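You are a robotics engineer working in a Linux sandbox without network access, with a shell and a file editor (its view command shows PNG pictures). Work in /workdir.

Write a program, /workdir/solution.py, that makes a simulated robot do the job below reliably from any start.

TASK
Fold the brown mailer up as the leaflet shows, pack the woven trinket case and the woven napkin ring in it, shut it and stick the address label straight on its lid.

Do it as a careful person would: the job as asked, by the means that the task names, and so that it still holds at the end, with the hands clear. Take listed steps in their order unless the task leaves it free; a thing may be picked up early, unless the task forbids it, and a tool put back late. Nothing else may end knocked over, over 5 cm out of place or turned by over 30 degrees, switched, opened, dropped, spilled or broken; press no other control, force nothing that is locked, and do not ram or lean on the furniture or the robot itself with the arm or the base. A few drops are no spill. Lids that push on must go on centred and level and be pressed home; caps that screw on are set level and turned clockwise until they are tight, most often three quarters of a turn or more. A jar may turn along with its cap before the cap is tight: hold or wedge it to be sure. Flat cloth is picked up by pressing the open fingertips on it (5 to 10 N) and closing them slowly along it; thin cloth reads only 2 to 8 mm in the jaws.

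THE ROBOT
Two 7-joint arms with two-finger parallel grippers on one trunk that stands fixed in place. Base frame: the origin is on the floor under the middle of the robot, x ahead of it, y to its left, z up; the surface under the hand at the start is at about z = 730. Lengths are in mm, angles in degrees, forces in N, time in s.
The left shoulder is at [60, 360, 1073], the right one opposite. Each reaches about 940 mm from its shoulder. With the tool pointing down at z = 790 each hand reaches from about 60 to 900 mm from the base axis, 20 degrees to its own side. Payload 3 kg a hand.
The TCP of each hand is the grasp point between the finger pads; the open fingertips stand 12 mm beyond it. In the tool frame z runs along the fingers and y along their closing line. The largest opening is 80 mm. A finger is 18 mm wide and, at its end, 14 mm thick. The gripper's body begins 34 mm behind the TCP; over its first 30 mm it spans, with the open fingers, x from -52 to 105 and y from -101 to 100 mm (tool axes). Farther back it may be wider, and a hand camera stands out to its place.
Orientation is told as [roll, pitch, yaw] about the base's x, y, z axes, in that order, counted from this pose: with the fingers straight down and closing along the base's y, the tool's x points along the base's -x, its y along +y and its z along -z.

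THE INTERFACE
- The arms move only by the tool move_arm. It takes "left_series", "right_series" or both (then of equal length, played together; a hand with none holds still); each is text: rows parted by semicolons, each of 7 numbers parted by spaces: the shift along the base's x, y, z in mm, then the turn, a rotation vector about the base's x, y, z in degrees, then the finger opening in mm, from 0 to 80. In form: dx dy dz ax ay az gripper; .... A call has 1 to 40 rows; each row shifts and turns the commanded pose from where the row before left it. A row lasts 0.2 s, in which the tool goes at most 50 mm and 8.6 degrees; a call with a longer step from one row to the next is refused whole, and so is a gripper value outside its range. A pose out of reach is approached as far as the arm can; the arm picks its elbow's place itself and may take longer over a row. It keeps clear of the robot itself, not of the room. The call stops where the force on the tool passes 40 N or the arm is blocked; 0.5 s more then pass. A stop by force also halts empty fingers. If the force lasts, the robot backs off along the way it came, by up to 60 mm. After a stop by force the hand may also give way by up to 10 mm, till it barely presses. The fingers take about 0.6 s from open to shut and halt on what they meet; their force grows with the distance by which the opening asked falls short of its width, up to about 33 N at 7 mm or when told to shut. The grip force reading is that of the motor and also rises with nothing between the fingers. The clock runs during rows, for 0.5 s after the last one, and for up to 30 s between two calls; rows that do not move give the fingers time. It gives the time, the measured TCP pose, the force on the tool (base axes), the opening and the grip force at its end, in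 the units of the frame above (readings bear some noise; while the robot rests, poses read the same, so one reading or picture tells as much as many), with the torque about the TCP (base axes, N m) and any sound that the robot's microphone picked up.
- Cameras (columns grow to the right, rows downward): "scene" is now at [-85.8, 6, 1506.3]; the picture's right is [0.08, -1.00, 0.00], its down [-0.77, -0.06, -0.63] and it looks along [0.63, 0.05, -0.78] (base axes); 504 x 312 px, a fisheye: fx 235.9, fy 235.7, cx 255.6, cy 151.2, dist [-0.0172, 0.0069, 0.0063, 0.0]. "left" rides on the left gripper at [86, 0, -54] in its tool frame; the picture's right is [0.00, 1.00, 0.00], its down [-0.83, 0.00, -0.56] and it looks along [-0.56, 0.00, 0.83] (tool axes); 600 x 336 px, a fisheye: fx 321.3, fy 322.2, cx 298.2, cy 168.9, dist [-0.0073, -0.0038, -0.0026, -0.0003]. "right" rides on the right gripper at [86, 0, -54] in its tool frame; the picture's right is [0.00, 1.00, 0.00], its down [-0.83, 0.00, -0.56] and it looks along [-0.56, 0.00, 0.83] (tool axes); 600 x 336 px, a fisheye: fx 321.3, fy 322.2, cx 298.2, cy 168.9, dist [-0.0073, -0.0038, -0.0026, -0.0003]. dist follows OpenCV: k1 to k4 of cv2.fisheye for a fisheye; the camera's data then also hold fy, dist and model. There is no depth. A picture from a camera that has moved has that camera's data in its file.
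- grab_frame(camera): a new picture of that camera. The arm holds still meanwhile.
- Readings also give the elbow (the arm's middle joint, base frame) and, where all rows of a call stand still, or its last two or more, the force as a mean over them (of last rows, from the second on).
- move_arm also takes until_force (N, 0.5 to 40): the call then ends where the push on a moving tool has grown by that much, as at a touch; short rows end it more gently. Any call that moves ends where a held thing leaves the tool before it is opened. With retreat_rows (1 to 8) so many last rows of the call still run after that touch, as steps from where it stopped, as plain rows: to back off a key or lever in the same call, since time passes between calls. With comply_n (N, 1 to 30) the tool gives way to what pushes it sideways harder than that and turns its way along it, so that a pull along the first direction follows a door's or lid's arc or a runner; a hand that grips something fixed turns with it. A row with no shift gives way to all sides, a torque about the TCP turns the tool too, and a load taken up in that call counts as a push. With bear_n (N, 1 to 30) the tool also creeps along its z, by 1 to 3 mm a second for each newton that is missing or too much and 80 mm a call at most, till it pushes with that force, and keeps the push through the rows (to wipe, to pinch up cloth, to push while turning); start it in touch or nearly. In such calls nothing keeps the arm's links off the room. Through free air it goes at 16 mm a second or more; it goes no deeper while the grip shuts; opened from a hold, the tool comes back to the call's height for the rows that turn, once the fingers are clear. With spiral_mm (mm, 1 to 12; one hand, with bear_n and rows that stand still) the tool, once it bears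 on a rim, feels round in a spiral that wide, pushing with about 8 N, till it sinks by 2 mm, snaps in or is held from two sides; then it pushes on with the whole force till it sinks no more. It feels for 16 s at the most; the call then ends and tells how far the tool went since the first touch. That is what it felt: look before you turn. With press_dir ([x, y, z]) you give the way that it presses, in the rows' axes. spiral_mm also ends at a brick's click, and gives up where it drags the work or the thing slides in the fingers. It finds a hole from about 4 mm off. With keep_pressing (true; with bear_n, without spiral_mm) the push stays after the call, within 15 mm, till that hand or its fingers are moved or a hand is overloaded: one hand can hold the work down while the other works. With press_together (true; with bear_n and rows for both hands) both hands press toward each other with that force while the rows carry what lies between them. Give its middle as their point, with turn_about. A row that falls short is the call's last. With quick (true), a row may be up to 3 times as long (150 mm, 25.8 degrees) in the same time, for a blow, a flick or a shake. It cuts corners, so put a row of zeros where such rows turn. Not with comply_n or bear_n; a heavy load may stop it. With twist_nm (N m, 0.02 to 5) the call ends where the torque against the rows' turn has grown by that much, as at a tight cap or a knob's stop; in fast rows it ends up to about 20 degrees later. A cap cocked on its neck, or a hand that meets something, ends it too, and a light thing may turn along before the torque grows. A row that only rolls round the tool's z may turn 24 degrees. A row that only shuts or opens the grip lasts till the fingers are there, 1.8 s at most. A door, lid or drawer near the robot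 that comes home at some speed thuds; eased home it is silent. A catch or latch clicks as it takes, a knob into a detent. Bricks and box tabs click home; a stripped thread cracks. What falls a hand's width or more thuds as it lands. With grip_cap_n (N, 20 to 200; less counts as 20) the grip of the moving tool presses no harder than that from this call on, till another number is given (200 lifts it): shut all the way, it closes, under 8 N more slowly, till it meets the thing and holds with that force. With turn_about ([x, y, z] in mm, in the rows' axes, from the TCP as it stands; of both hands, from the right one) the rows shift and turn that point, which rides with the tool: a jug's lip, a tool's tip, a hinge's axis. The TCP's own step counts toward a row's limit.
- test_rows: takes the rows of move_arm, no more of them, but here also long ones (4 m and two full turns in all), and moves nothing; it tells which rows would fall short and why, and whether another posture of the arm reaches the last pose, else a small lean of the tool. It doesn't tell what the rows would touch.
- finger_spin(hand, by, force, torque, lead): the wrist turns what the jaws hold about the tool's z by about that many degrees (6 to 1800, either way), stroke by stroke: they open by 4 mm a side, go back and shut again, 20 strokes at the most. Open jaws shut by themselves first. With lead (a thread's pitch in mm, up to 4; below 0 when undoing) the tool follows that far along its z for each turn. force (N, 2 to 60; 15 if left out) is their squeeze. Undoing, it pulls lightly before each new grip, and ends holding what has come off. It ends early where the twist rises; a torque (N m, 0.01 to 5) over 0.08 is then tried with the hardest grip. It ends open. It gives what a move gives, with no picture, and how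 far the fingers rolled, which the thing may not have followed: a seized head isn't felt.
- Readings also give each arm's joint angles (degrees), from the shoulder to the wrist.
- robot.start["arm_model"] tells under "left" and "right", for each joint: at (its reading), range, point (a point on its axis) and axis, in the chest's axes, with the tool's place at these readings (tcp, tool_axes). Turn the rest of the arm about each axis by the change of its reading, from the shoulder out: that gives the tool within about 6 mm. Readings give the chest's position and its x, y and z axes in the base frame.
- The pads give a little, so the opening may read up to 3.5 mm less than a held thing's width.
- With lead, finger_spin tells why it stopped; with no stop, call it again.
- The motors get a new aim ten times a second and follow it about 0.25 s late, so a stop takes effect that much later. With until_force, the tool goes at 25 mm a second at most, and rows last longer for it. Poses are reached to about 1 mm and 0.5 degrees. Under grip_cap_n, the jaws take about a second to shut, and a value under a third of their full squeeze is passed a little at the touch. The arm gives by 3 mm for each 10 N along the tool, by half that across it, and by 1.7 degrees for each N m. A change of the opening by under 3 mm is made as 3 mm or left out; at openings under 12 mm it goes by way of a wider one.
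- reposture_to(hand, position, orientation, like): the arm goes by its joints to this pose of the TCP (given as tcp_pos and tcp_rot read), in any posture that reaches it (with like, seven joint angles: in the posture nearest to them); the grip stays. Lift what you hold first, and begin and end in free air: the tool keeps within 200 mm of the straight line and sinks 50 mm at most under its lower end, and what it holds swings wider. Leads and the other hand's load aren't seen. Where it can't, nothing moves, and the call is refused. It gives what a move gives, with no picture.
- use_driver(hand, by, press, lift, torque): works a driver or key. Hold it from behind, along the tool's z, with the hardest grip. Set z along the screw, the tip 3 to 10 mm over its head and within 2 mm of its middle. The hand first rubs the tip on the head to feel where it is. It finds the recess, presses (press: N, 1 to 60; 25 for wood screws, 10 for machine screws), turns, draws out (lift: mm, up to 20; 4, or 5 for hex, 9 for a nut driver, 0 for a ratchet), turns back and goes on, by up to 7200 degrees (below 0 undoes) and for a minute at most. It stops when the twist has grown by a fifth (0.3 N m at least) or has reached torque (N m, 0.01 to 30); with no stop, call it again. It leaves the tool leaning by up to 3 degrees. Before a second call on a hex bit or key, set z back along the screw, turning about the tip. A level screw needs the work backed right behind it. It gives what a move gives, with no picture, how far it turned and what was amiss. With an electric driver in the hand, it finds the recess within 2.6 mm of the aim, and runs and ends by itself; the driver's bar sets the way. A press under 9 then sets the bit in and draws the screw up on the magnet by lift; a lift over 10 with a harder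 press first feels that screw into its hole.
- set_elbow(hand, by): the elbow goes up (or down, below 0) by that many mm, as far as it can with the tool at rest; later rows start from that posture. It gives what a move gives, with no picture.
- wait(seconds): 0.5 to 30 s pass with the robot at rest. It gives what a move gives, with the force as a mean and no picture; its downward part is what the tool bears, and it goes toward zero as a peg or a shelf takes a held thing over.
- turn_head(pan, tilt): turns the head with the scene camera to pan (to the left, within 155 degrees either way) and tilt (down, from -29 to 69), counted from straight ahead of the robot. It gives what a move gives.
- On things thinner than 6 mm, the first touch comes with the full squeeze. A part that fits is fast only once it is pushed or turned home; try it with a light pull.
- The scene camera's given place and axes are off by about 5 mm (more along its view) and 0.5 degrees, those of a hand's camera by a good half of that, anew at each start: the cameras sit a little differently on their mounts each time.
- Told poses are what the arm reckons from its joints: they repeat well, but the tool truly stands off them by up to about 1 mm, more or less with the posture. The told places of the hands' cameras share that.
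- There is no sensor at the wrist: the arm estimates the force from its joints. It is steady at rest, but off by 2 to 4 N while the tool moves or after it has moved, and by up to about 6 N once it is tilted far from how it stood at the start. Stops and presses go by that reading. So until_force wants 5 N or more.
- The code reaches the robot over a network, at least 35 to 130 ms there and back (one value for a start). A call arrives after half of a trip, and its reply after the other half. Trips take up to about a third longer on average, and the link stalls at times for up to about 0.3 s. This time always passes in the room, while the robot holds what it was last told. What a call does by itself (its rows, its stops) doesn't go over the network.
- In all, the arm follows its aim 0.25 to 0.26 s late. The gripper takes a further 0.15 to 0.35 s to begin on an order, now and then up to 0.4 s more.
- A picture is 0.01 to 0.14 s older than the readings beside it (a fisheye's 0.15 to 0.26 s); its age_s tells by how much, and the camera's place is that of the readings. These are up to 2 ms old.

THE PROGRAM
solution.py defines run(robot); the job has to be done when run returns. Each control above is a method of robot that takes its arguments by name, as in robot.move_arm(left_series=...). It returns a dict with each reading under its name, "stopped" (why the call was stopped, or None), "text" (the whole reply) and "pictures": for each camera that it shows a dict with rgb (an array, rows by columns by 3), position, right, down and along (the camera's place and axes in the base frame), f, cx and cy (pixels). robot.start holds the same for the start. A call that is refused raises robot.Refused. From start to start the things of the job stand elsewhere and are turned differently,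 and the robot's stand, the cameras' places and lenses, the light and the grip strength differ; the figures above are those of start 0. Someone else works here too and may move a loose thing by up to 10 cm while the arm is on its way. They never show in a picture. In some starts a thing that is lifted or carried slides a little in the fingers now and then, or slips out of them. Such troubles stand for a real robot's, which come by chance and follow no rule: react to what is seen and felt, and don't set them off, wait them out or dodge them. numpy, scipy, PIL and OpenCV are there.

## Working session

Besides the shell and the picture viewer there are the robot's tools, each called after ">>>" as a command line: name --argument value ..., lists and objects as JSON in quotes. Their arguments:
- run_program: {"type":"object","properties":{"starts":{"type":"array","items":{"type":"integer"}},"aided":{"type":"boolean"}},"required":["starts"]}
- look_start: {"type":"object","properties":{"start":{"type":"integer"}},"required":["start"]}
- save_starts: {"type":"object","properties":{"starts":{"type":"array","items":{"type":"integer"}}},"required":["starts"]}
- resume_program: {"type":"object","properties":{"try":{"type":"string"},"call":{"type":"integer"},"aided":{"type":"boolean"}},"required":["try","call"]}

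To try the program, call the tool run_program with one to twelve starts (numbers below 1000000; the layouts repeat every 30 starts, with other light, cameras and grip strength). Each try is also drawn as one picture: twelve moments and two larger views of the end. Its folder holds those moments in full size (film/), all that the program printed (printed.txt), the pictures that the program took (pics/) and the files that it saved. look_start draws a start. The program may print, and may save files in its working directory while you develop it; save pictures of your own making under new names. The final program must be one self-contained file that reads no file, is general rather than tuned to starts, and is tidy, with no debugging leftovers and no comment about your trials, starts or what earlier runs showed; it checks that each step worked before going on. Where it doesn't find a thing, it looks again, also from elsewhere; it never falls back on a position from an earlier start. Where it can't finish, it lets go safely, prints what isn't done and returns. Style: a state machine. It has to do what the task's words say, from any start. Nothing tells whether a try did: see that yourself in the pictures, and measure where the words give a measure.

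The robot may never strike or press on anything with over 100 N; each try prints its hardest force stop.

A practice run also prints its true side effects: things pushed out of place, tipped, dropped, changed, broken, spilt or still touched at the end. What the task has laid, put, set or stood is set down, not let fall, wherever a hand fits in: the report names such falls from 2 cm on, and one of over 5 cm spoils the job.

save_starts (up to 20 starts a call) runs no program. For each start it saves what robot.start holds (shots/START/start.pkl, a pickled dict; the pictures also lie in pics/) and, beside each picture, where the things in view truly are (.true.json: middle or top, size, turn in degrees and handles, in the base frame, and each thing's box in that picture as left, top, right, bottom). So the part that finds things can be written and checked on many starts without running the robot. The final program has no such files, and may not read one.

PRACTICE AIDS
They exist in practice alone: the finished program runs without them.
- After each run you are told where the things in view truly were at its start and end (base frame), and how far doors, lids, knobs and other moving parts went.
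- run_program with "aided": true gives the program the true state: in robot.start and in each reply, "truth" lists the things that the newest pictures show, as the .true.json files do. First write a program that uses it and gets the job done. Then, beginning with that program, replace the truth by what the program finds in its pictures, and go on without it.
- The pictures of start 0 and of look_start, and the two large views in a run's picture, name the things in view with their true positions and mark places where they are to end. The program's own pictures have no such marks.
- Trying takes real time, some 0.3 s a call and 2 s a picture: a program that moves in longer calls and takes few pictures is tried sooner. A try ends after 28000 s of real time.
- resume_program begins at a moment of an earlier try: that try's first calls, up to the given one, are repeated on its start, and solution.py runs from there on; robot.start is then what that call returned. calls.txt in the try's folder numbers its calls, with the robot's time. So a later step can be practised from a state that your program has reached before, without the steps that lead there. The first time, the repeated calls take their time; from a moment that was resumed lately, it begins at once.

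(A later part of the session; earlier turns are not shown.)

```bash
/workdir/dev/L 170 3; ls -l --time-style=full-iso /workdir/runs/*/{solution.py,log.txt} | tail -6
```

```text
13:01:46
== 014_start5
[29.1, 40.0, 6.3, 106.0, -1.8, 49.2, -168.5] [42.2, 30.4, 10.3, 129.2, -14.9, 21.4, 89.0]
   !! ["stopped in row 11 (right hand): the force on the tool changed by as much as was asked; the commanded pose now lies on the row's line, as far along as the tool got
touch Fr[ 0.9 -0.6 -0.6] Fl[-0.1  0.7  0.4] r[   0.7 -124.3   11.8] | 484 20 731 -114 0  
shove Fr[ 1.5 -0.2 -2.3] Fl[-0.1  0.7  0.4] r[  -0.2 -115.1   13.2] | 486 19 732 -114 0  
hold Fr[ 1.6 -0.2 -2.3] Fl[-4.6  1.8 12.1] r[  -0.2 -115.4   13.3] | 486 19 731 -114 0  
 low Fr[ 1.4 -0.3 -1.7] Fl[-4.5  1.7 12.1] r[  -0.  -115.5   12.2] | 486 19 731 -114 0  
 bite1 Fr[-1.4  1.2 -2. ] Fl[-1.2  1.6 11.9] r[   0.1 -112.8   14.2] | 488 18 732 -114 0  back=0.5 front=0.4
 down Fr[ 1.7 -0.2  0.1] Fl[-1.3  1.7 12.1] r[   0.3 -117.3   12.1] | 488 18 731 -114 0  back=0.2 front=0.6
 push Fr[-0.2  0.  -0.9] Fl[-1.2  1.8 12. ] r[  -0.8 -113.1   12.5] | 488 18 731 -114 0  back=0.2 front=0.6
 bite2 Fr[ 1.5  0.  -0.7] Fl[-0.4  1.3 11.1] r[  -0.9 -110.8   22.7] | 488 18 731 -114 0  back=0.2 front=0.9
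 low Fr[0.9 0.4 0.5] Fl[-0.6  1.5 11.7] r[  -0.7 -115.2   12.2] | 488 18 731 -114 0  back=0.2 front=0.9
 bite1 Fr[-2.4  2.8 -1.5] Fl[-0.4  1.3 11.5] r[  -0.3 -112.6   14.6] | 488 18 732 -114 1  back=0.9 front=0.9
 down Fr[ 1.4  0.7 -0.3] Fl[-0.4  1.4 11.4] r[  -0.4 -117.2   12.2] | 488 18 731 -114 0  back=0.3 front=0.9
 push Fr[-2.5  1.3  1.1] Fl[-0.3  1.2 11.1] r[  -1.2 -112.8   12.2] | 488 18 731 -114 0  back=0.3 front=0.9
 bite2 Fr[ 0.1  0.3 -2.3] Fl[-0.4  1.  11.3] r[  -0.9 -109.9   22.1] | 488 18 731 -114 0  back=0.2 front=0.9
 low Fr[-1.4  0.5  2. ] Fl[-0.2  1.1 11.3] r[  -1.1 -114.8   12.2] | 488 18 731 -114 0  back=0.2 front=0.8
 bite1 Fr[-2.3  2.1 -1.1] Fl[ 0.1  0.8 11. ] r[  -0.8 -112.3   13.5] | 488 17 732 -114 1  back=0.5 front=0.8
 down Fr[ 0.7 -1.5 -0.1] Fl[-0.1  1.  11.3] r[  -0.8 -116.2   12. ] | 488 17 731 -114 0  back=0.2 front=0.5
 push Fr[-3.1 -0.6  2.8] Fl[ 0.2  1.  10.9] r[  -1.3 -112.4   12.2] | 488 17 731 -114 0  back=0.2 front=0.5
 bite2 Fr[ 0.6 -0.9 -1.2] Fl[ 0.5  0.8 10.8] r[  -1.4 -110.1   21.8] | 488 17 731 -114 0  back=0.2 front=1.1 lid=0.2
== 014_start6
[-4.8, 50.7, 39.4, 102.3, -31.6, 55.3, -142.6] [41.7, 30.4, 8.5, 128.8, -11.4, 21.3, 71.6]
   !! ["stopped in row 10 (right hand): the force on the tool changed by as much as was asked; the commanded pose now lies on the row's line, as far along as the tool got
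touch Fr[-1.6  1.2  0.4] Fl[-0.6  0.1 -1.3] r[   0.1 -123.6   12.8] | 512 32 731 -102 0  
shove Fr[-4.3  1.  -1.1] Fl[-0.5  0.1 -1.2] r[  -0.2 -114.6   14.1] | 515 31 732 -102 0  
hold Fr[-3.4  0.5 -1.5] Fl[-7.2  2.4 10.6] r[  -0.1 -114.6   14.1] | 515 31 731 -102 0  
 low Fr[-3.   0.6 -1. ] Fl[-7.   2.2 10.5] r[  -0.2 -114.9   13.1] | 515 31 731 -102 0  
 bite1 Fr[-1.8  1.  -1.5] Fl[-5.   0.7 11.6] r[  -0.1 -114.    15.8] | 515 31 732 -102 0  
 down Fr[-0.5 -0.1  0.5] Fl[-4.9  0.4 11.6] r[   0.1 -119.1   12.6] | 515 31 731 -102 0  
 push Fr[-3.  -0.3 -1.2] Fl[-4.7  0.4 11.6] r[  -0.2 -113.9   12.8] | 515 31 731 -102 0  
   !! off right 11.394605994224525 [404.1  54.9 753.6] [400.5  55.9 742.8] [38.8, 35.2, 9.7, 126.2, -16.4, 19.6, 74.2]
 bite2 Fr[-2.8 -0.4 -1.4] Fl[-4.9  0.4 11.6] r[  -0.2 -114.    12.8] | 515 31 731 -102 0  
 low Fr[-11.   -7.   24.7] Fl[-3.8  0.1 10.5] r[  -0.2 -120.5   12.6] | 515 31 731 -102 0  
 bite1 Fr[-11.6   1.6  15.2] Fl[-4.   0.  10.7] r[  -2.9 -119.3   12.6] | 515 31 731 -102 0  
 down Fr[-2.2 -2.  20.7] Fl[-4.2  0.1 11.1] r[  -2.9 -119.3   12.6] | 515 31 731 -102 0  
 push Fr[-14.4  -1.4  23.2] Fl[-3.5 -0.2 10.5] r[  -2.9 -119.3   12.6] | 515 31 731 -102 0  
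   !! off right 10.908070385279258 [404.1  54.9 753.6] [400.5  55.7 743.3] [39.1, 35.1, 9.5, 126.2, -16.2, 19.8, 74.1]
 bite2 Fr[-2.8  1.6 -1.3] Fl[-4.9  0.3 11.8] r[   0.  -114.    13.3] | 515 31 732 -102 0  back=0.2
   !! ['stopped in row 6 (right hand): the force on the tool passed its limit at 40 N (the readings are from after the stop); the commanded pose is now the measured one']
 low Fr[-2.5  0.6 -1.1] Fl[-3.4 -0.7  1.4] r[  -0.4 -114.9   12.5] | 515 30 731 -102 0  
 bite1 Fr[-2.7  1.3 -1.1] Fl[-3.4 -0.5  0.8] r[  -0.1 -113.3   13.6] | 516 30 732 -102 0  
 down Fr[-2.4 -0.4  4.6] Fl[-3.1 -0.4  0.6] r[  -0.3 -117.6   12.5] | 516 30 732 -102 0  
 push Fr[-6.2  2.6  3.8] Fl[-3.6 -0.4  0.7] r[  -0.6 -114.7   12.7] | 516 30 732 -102 0  
   !! off right 11.561870849863665 [404.1  54.9 753.6] [400.4  56.3 742.7] [37.9, 35.4, 10.6, 125.9, -18.1, 20.0, 75.4]
 bite2 Fr[-6.4  2.6  5.5] Fl[-3.3 -0.5  0.4] r[  -0.6 -114.2   12.7] | 516 30 732 -102 0  
== 014_start9
[-1.5, 38.5, 30.1, 119.5, -11.2, 36.9, -121.7] [36.6, 24.0, 8.4, 142.1, -14.5, 14.5, 34.3]
   !! ["stopped in row 11 (right hand): the force on the tool changed by as much as was asked; the commanded pose now lies on the row's line, as far along as the tool got
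touch Fr[0.8 0.8 3.3] Fl[ 1.  -0.8  0.8] r[  -0.6 -124.6   12.3] | 486 32 731 -66 0  
shove Fr[-0.5  1.9  1.6] Fl[ 1.1 -0.8  0.7] r[   0.7 -114.4   13.5] | 489 33 732 -66 0  
hold Fr[-0.5  1.4  1.5] Fl[-0.7  1.7  7.2] r[   0.7 -114.7   13.5] | 489 33 731 -66 0  
 low Fr[-1.9  0.6  1.2] Fl[-0.4  1.6  7. ] r[   0.4 -114.1   12.6] | 489 33 731 -66 0  
 bite1 Fr[-4.5 -0.8  0.6] Fl[1.8 1.4 8.6] r[   1.1 -112.5   14.4] | 491 34 732 -66 0  back=0.5 front=0.3
 down Fr[1.1 1.  1.3] Fl[1.6 1.4 8.7] r[   0.3 -116.2   12.8] | 491 34 731 -66 0  back=0.3 front=0.5
 push Fr[-4.7 -0.3  2.8] Fl[1.9 1.4 8.4] r[   0.5 -112.5   12.1] | 491 34 731 -66 0  back=0.2 front=0.4
 bite2 Fr[-0.7 -0.2 -0.2] Fl[2.3 1.4 8.1] r[   1.  -109.7   23.4] | 491 33 731 -66 0  front=1.2
 low Fr[-0.7  1.5  3.1] Fl[2.2 1.4 8.3] r[   0.5 -114.2   12.2] | 491 33 731 -66 0  front=1.2
 bite1 Fr[-2.1  0.3 -0.7] Fl[2.7 1.4 7.8] r[   0.7 -112.1   14.4] | 491 33 732 -66 1  back=0.8 front=1.2
 down Fr[2.2 1.  2.2] Fl[2.4 1.3 8.3] r[   1.2 -115.7   12.4] | 491 33 731 -66 0  back=0.2 front=1.1
 push Fr[-2.2 -0.2  2.6] Fl[2.4 1.3 8. ] r[   1.  -112.1   12.3] | 491 33 731 -66 0  back=0.2 front=0.8
 bite2 Fr[-0.5  2.   0.3] Fl[3.  1.4 7.9] r[   1.4 -109.3   22.6] | 491 33 731 -66 0  back=0.2 front=1.1 lid=0.2
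 low Fr[1.1 0.9 0.9] Fl[2.7 1.3 8.1] r[   1.2 -113.8   12.4] | 491 33 731 -66 0  back=0.2 front=1.1 lid=0.2
 bite1 Fr[-3.3 -0.4 -0.2] Fl[2.9 1.2 8. ] r[   1.3 -111.8   13.8] | 491 33 732 -66 1  back=0.6 front=1.0 lid=0.2
 down Fr[2.1 1.9 3.5] Fl[2.8 1.2 8. ] r[   0.9 -115.2   12.2] | 491 33 731 -66 0  back=0.2 front=1.0 lid=0.2
   !! ['stopped in row 4 (right hand): the force on the tool passed its limit at 40 N (the readings are from after the stop); the commanded pose is now the measured one']
 push Fr[0.5 2.  3.5] Fl[ 2.4  0.1 -0.9] r[   0.8 -113.9   12.4] | 491 33 732 -66 0  front=0.9 lid=0.2
 bite2 Fr[1.2 0.1 0.8] Fl[ 2.1  0.1 -0.9] r[   0.3 -109.7   23.3] | 493 34 731 -65 0  front=0.9 lid=0.2
-rw-r--r-- 1 agent agent 2212 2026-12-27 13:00:51.635710018 +0000 /workdir/runs/014_start5/log.txt
-rw-r--r-- 1 agent agent 6875 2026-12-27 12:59:21.369452780 +0000 /workdir/runs/014_start5/solution.py
-rw-r--r-- 1 agent agent 2572 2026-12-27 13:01:03.255709496 +0000 /workdir/runs/014_start6/log.txt
-rw-r--r-- 1 agent agent 6875 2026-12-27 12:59:24.851665746 +0000 /workdir/runs/014_start6/solution.py
-rw-r--r-- 1 agent agent 2388 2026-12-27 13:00:52.531709977 +0000 /workdir/runs/014_start9/log.txt
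-rw-r--r-- 1 agent agent 6875 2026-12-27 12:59:24.645469995 +0000 /workdir/runs/014_start9/solution.py
```

```bash
cd /workdir; ls; ls dev runs; cat dev/lib0.py; cat dev/e11.py
```

```text
dev
pics
runs
shots
solution.py
start0
summ.py
dev:
L
cam.py
e1.py
e10.py
e11.py
e2.py
e3.py
e4.py
e5.py
e6.py
e7.py
e8.py
e9.py
kin.py
lib0.py
mont.py
r1.py

runs:
003_start0
004_start0
005_start0
006_start0
007_start0
008_start0
009_start0
010_start0
011_start0
012_start6
013_start6
014_start5
014_start6
014_start9
import numpy as np, cv2, math, json, pickle, time
from scipy.spatial.transform import Rotation as Rot
R0=np.diag([-1.,1.,-1.])
def rpy(r=0,p=0,y=0): return Rot.from_euler('xyz',[r,p,y],degrees=True).as_matrix()@R0
def to_rpy(R): return Rot.from_matrix(R@R0.T).as_euler('xyz',degrees=True)
def rot(axis,deg):
    a=np.asarray(axis,float); return Rot.from_rotvec(a/np.linalg.norm(a)*math.radians(deg)).as_matrix()
def V(*a): return np.array(a,float)
class Bot:
    def __init__(s,robot):
        s.r=robot; s.last=robot.start
        s.p={};s.R={};s.g={}
        for h in('left','right'):
            s.sync(h); s.g[h]=min(80,max(0,s.last[h+'_finger_gap']))
    def sync(s,h):
        s.p[h]=np.array(s.last[h+'_tcp_pos'],float); s.R[h]=rpy(*s.last[h+'_tcp_rot'])
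    def pos(s,h): return np.array(s.last[h+'_tcp_pos'],float)
    def force(s,h): return np.array(s.last[h+'_wrist_force'],float)
    def path(s,h,wps,step=45,ang=8):
        out=[];p,R,g=s.p[h],s.R[h],s.g[h]
        for w in wps:
            p1=p if w[0] is None else np.array(w[0],float); R1=R if len(w)<2 or w[1] is None else w[1]; g=g if len(w)<3 or w[2] is None else w[2]
            rv=Rot.from_matrix(R1@R.T).as_rotvec()
            n=max(1,int(math.ceil(max(np.linalg.norm(p1-p)/step,np.degrees(np.linalg.norm(rv))/ang))))
            for i in range(1,n+1): out.append((p+(p1-p)*i/n,Rot.from_rotvec(rv*i/n).as_matrix()@R,g))
            p,R=p1,R1
        return out
    def play(s,paths,verbose=True,**kw):
        n=max(len(v) for v in paths.values())
        paths={h:v+[v[-1]]*(n-len(v)) for h,v in paths.items()}
        for k in range(0,n,40):
            args={}
            for h,v in paths.items():
                rows=[]
                for p,R,g in v[k:k+40]:
                    d=p-s.p[h]; a=Rot.from_matrix(R@s.R[h].T).as_rotvec(degrees=True)
                    rows.append(' '.join('%.3f'%x for x in [*d,*a,g])); s.p[h],s.R[h],s.g[h]=p,R,g
                args[h+'_series']='; '.join(rows)
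            s.last=s.r.move_arm(**args,**kw)
            if verbose:
                for h in paths: print('  t%.1f %s cmd %s pos %s rot %s F %s gap %s stop %s'%(s.last['clock'],h[0],np.round(s.p[h],1),s.last[h+'_tcp_pos'],s.last[h+'_tcp_rot'],s.last[h+'_wrist_force'],s.last[h+'_finger_gap'],s.last['stopped']))
            extra=[l for l in s.last['text'].split('\n') if not l.split(':')[0].endswith(('clock','_pos','_rot','_force','_torque','_gap','angles','_elbow','position','axes','tilt',"z of",'so far','mean force'))]
            if extra: print('   !!',extra,[(s.last[h+'_tcp_pos'],s.last[h+'_joint angles']) for h in paths])
            if any('measured one' in l or 'out of reach' in l for l in extra):
                for h in paths: s.sync(h)
            for h in paths:
                e=np.linalg.norm(s.p[h]-s.pos(h))
                if e>9: print('   !! off',h,e,s.p[h],s.pos(h),s.last[h+'_joint angles'])
            if s.last['stopped']:
                for h in paths: s.sync(h)
                break
        return s.last
    def go(s,h,p=None,R=None,g=None,step=45,ang=8,**kw): return s.play({h:s.path(h,[(p,R,g)],step,ang)},**kw)
    def pic(s,cam):
        s.last=s.r.grab_frame(camera=cam); return s.last['pictures'][cam]
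CAM=V(86,0,-54)
SH={'brown mailer ':'','right ':'R','left ':'L',' wall':'','wall ':'','lid wing':'wing','tuck flap':'tuck',' ear':'Ear'}
def short(n):
    for a,c in SH.items(): n=n.replace(a,c)
    return n
class Tr:
    def __init__(s): s.T={}
    def upd(s,rep):
        s.fresh=set()
        for t in rep.get('truth') or []: s.T[t['name']]=t; s.fresh.add(t['name'])
    def show(s,rep,tag=''):
        s.upd(rep); m=s.T.get('brown mailer')
        print(tag,'|',*[int(x) for x in m['centre']],int(m['yaw']),m['tilt'],'' if 'brown mailer' in s.fresh else '(old)',' '.join('%s=%.1f'%(short(n),t['now']) for n,t in sorted(s.T.items()) if 'now' in t and n in s.fresh and abs(t['now'])>0.15))

class Frame:
    def __init__(s,x,y,yaw,z=730.):
        s.o=V(x,y,z); s.psi=yaw+90; s.M=rot([0,0,1],yaw)
    def p(s,u,v,w): return s.o+s.M@V(u,v,w)
    def R(s,r=0,p=0,y=0): return rot([0,0,1],s.psi)@rpy(r,p,y)
def frame(T):
    m=T.T['brown mailer']; return Frame(m['centre'][0],m['centre'][1],m['yaw'])

def tool(z,cam):
    z=np.asarray(z,float); z=z/np.linalg.norm(z); x=np.asarray(cam,float); x=x-z*(x@z); x/=np.linalg.norm(x)
    return np.column_stack([x,np.cross(z,x),z])
import builtins
import os,sys
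_log=open('log.txt','w') if 'runs' in os.getcwd() else sys.stdout
def print(*a,**k):
    builtins.print(*a,**k,file=_log); _log.flush()
np.set_printoptions(precision=1,suppress=True)
def frame(T):
    m=T.T['brown mailer']; c=np.array(m['centre'][:2]); y=m['yaw']
    return Frame(c[0],c[1],y)
def run(robot):
    b=Bot(robot); T=Tr(); T.upd(robot.start); F=frame(T)
    L,R='left','right'
    def loc(h): return F.M.T@(b.pos(h)-F.o)
    def S(tag): T.show(b.last,tag+' Fr%s Fl%s r%s'%(b.force(R),b.force(L),loc(R)))
    def go(h,u,v,w,Rm=None,g=None,**k): return b.go(h,F.p(u,v,w),Rm,g,verbose=False,**k)
    def seq(h,pts,**k): return b.play({h:b.path(h,[(F.p(*p),) for p in pts],**k)},verbose=False)
    b.play({L:b.path(L,[(F.p(-120,40,130),F.R(0,0,-90),80),(F.p(-20,45,40),F.R(0,0,-180)@rot([0,1,0],-15))]),R:b.path(R,[(F.p(120,-100,130),F.R(0,0,0),40),(F.p(0,-124,40),)])},verbose=False)
    print(b.last['left_joint angles'],b.last['right_joint angles'])
    b.pic(R)
    go(R,0,-124,15.5)
    go(R,0,-124,9,step=0.5,until_force=5); z0=loc(R)[2]; S('touch')
    go(R,0,-124,z0+1.0); go(R,0,-115,z0+1.0,step=1.5); S('shove')
    ve=loc(R)[1]; dz=loc(R)[2]-(z0+1.0)
    go(L,-20,45,22); go(L,-20,45,12,step=1.5); S('hold')
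    v0=ve+9+57
    def pt(th,pre=0,ov=0,z=z0):
        t=math.radians(th)
        if th<=90: return (0,v0-(57-pre)*math.cos(t)-9-1.4*math.sin(t),z+57*math.sin(t)-ov)
        r=57-ov
        return (0,v0-r*math.cos(t)-1.4*math.sin(t)-9,z+1.4+r*math.sin(t)-1.4*math.cos(t))
    zl=z0+0.4-dz
    def front(): return T.T['brown mailer front wall']['now']
    for k in range(3):
        seq(R,[pt(0,0,z=zl)],step=0.6); S(' low')
        seq(R,[pt(0,2.5,z=zl),pt(3,3,z=zl)],step=1); S(' bite1')
        seq(R,[pt(3,-2,z=zl)],step=2); seq(R,[pt(0,-2,z=zl)],step=0.7); S(' down')
        seq(R,[pt(0,3,z=zl)],step=1); S(' push')
        seq(R,[pt(t,3.5,t*0.1,z=zl) for t in range(2,13,2)],step=2); S(' bite2')
        if front()>8: break
        seq(R,[pt(12,-3),pt(2,-3)],step=3)
    else: return
    cur=12
    def P(t): return pt(t,max(0,3.5-max(0,t-20)/8),min(12,1.2+(t-12)*0.2))
    for top in [60,90,112,130]:
        seq(R,[P(t) for t in np.linspace(cur,top,int((top-cur)/5)+1)[1:]]); S('to%d'%top)
        cur=max(25,top-45)
        seq(R,[P(t) for t in np.linspace(top,cur,6)[1:]]); S('   back to %d'%cur)
    b.last=robot.wait(seconds=5); S('wait')
    print(b.last['left_joint angles'],b.last['right_joint angles'])
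```

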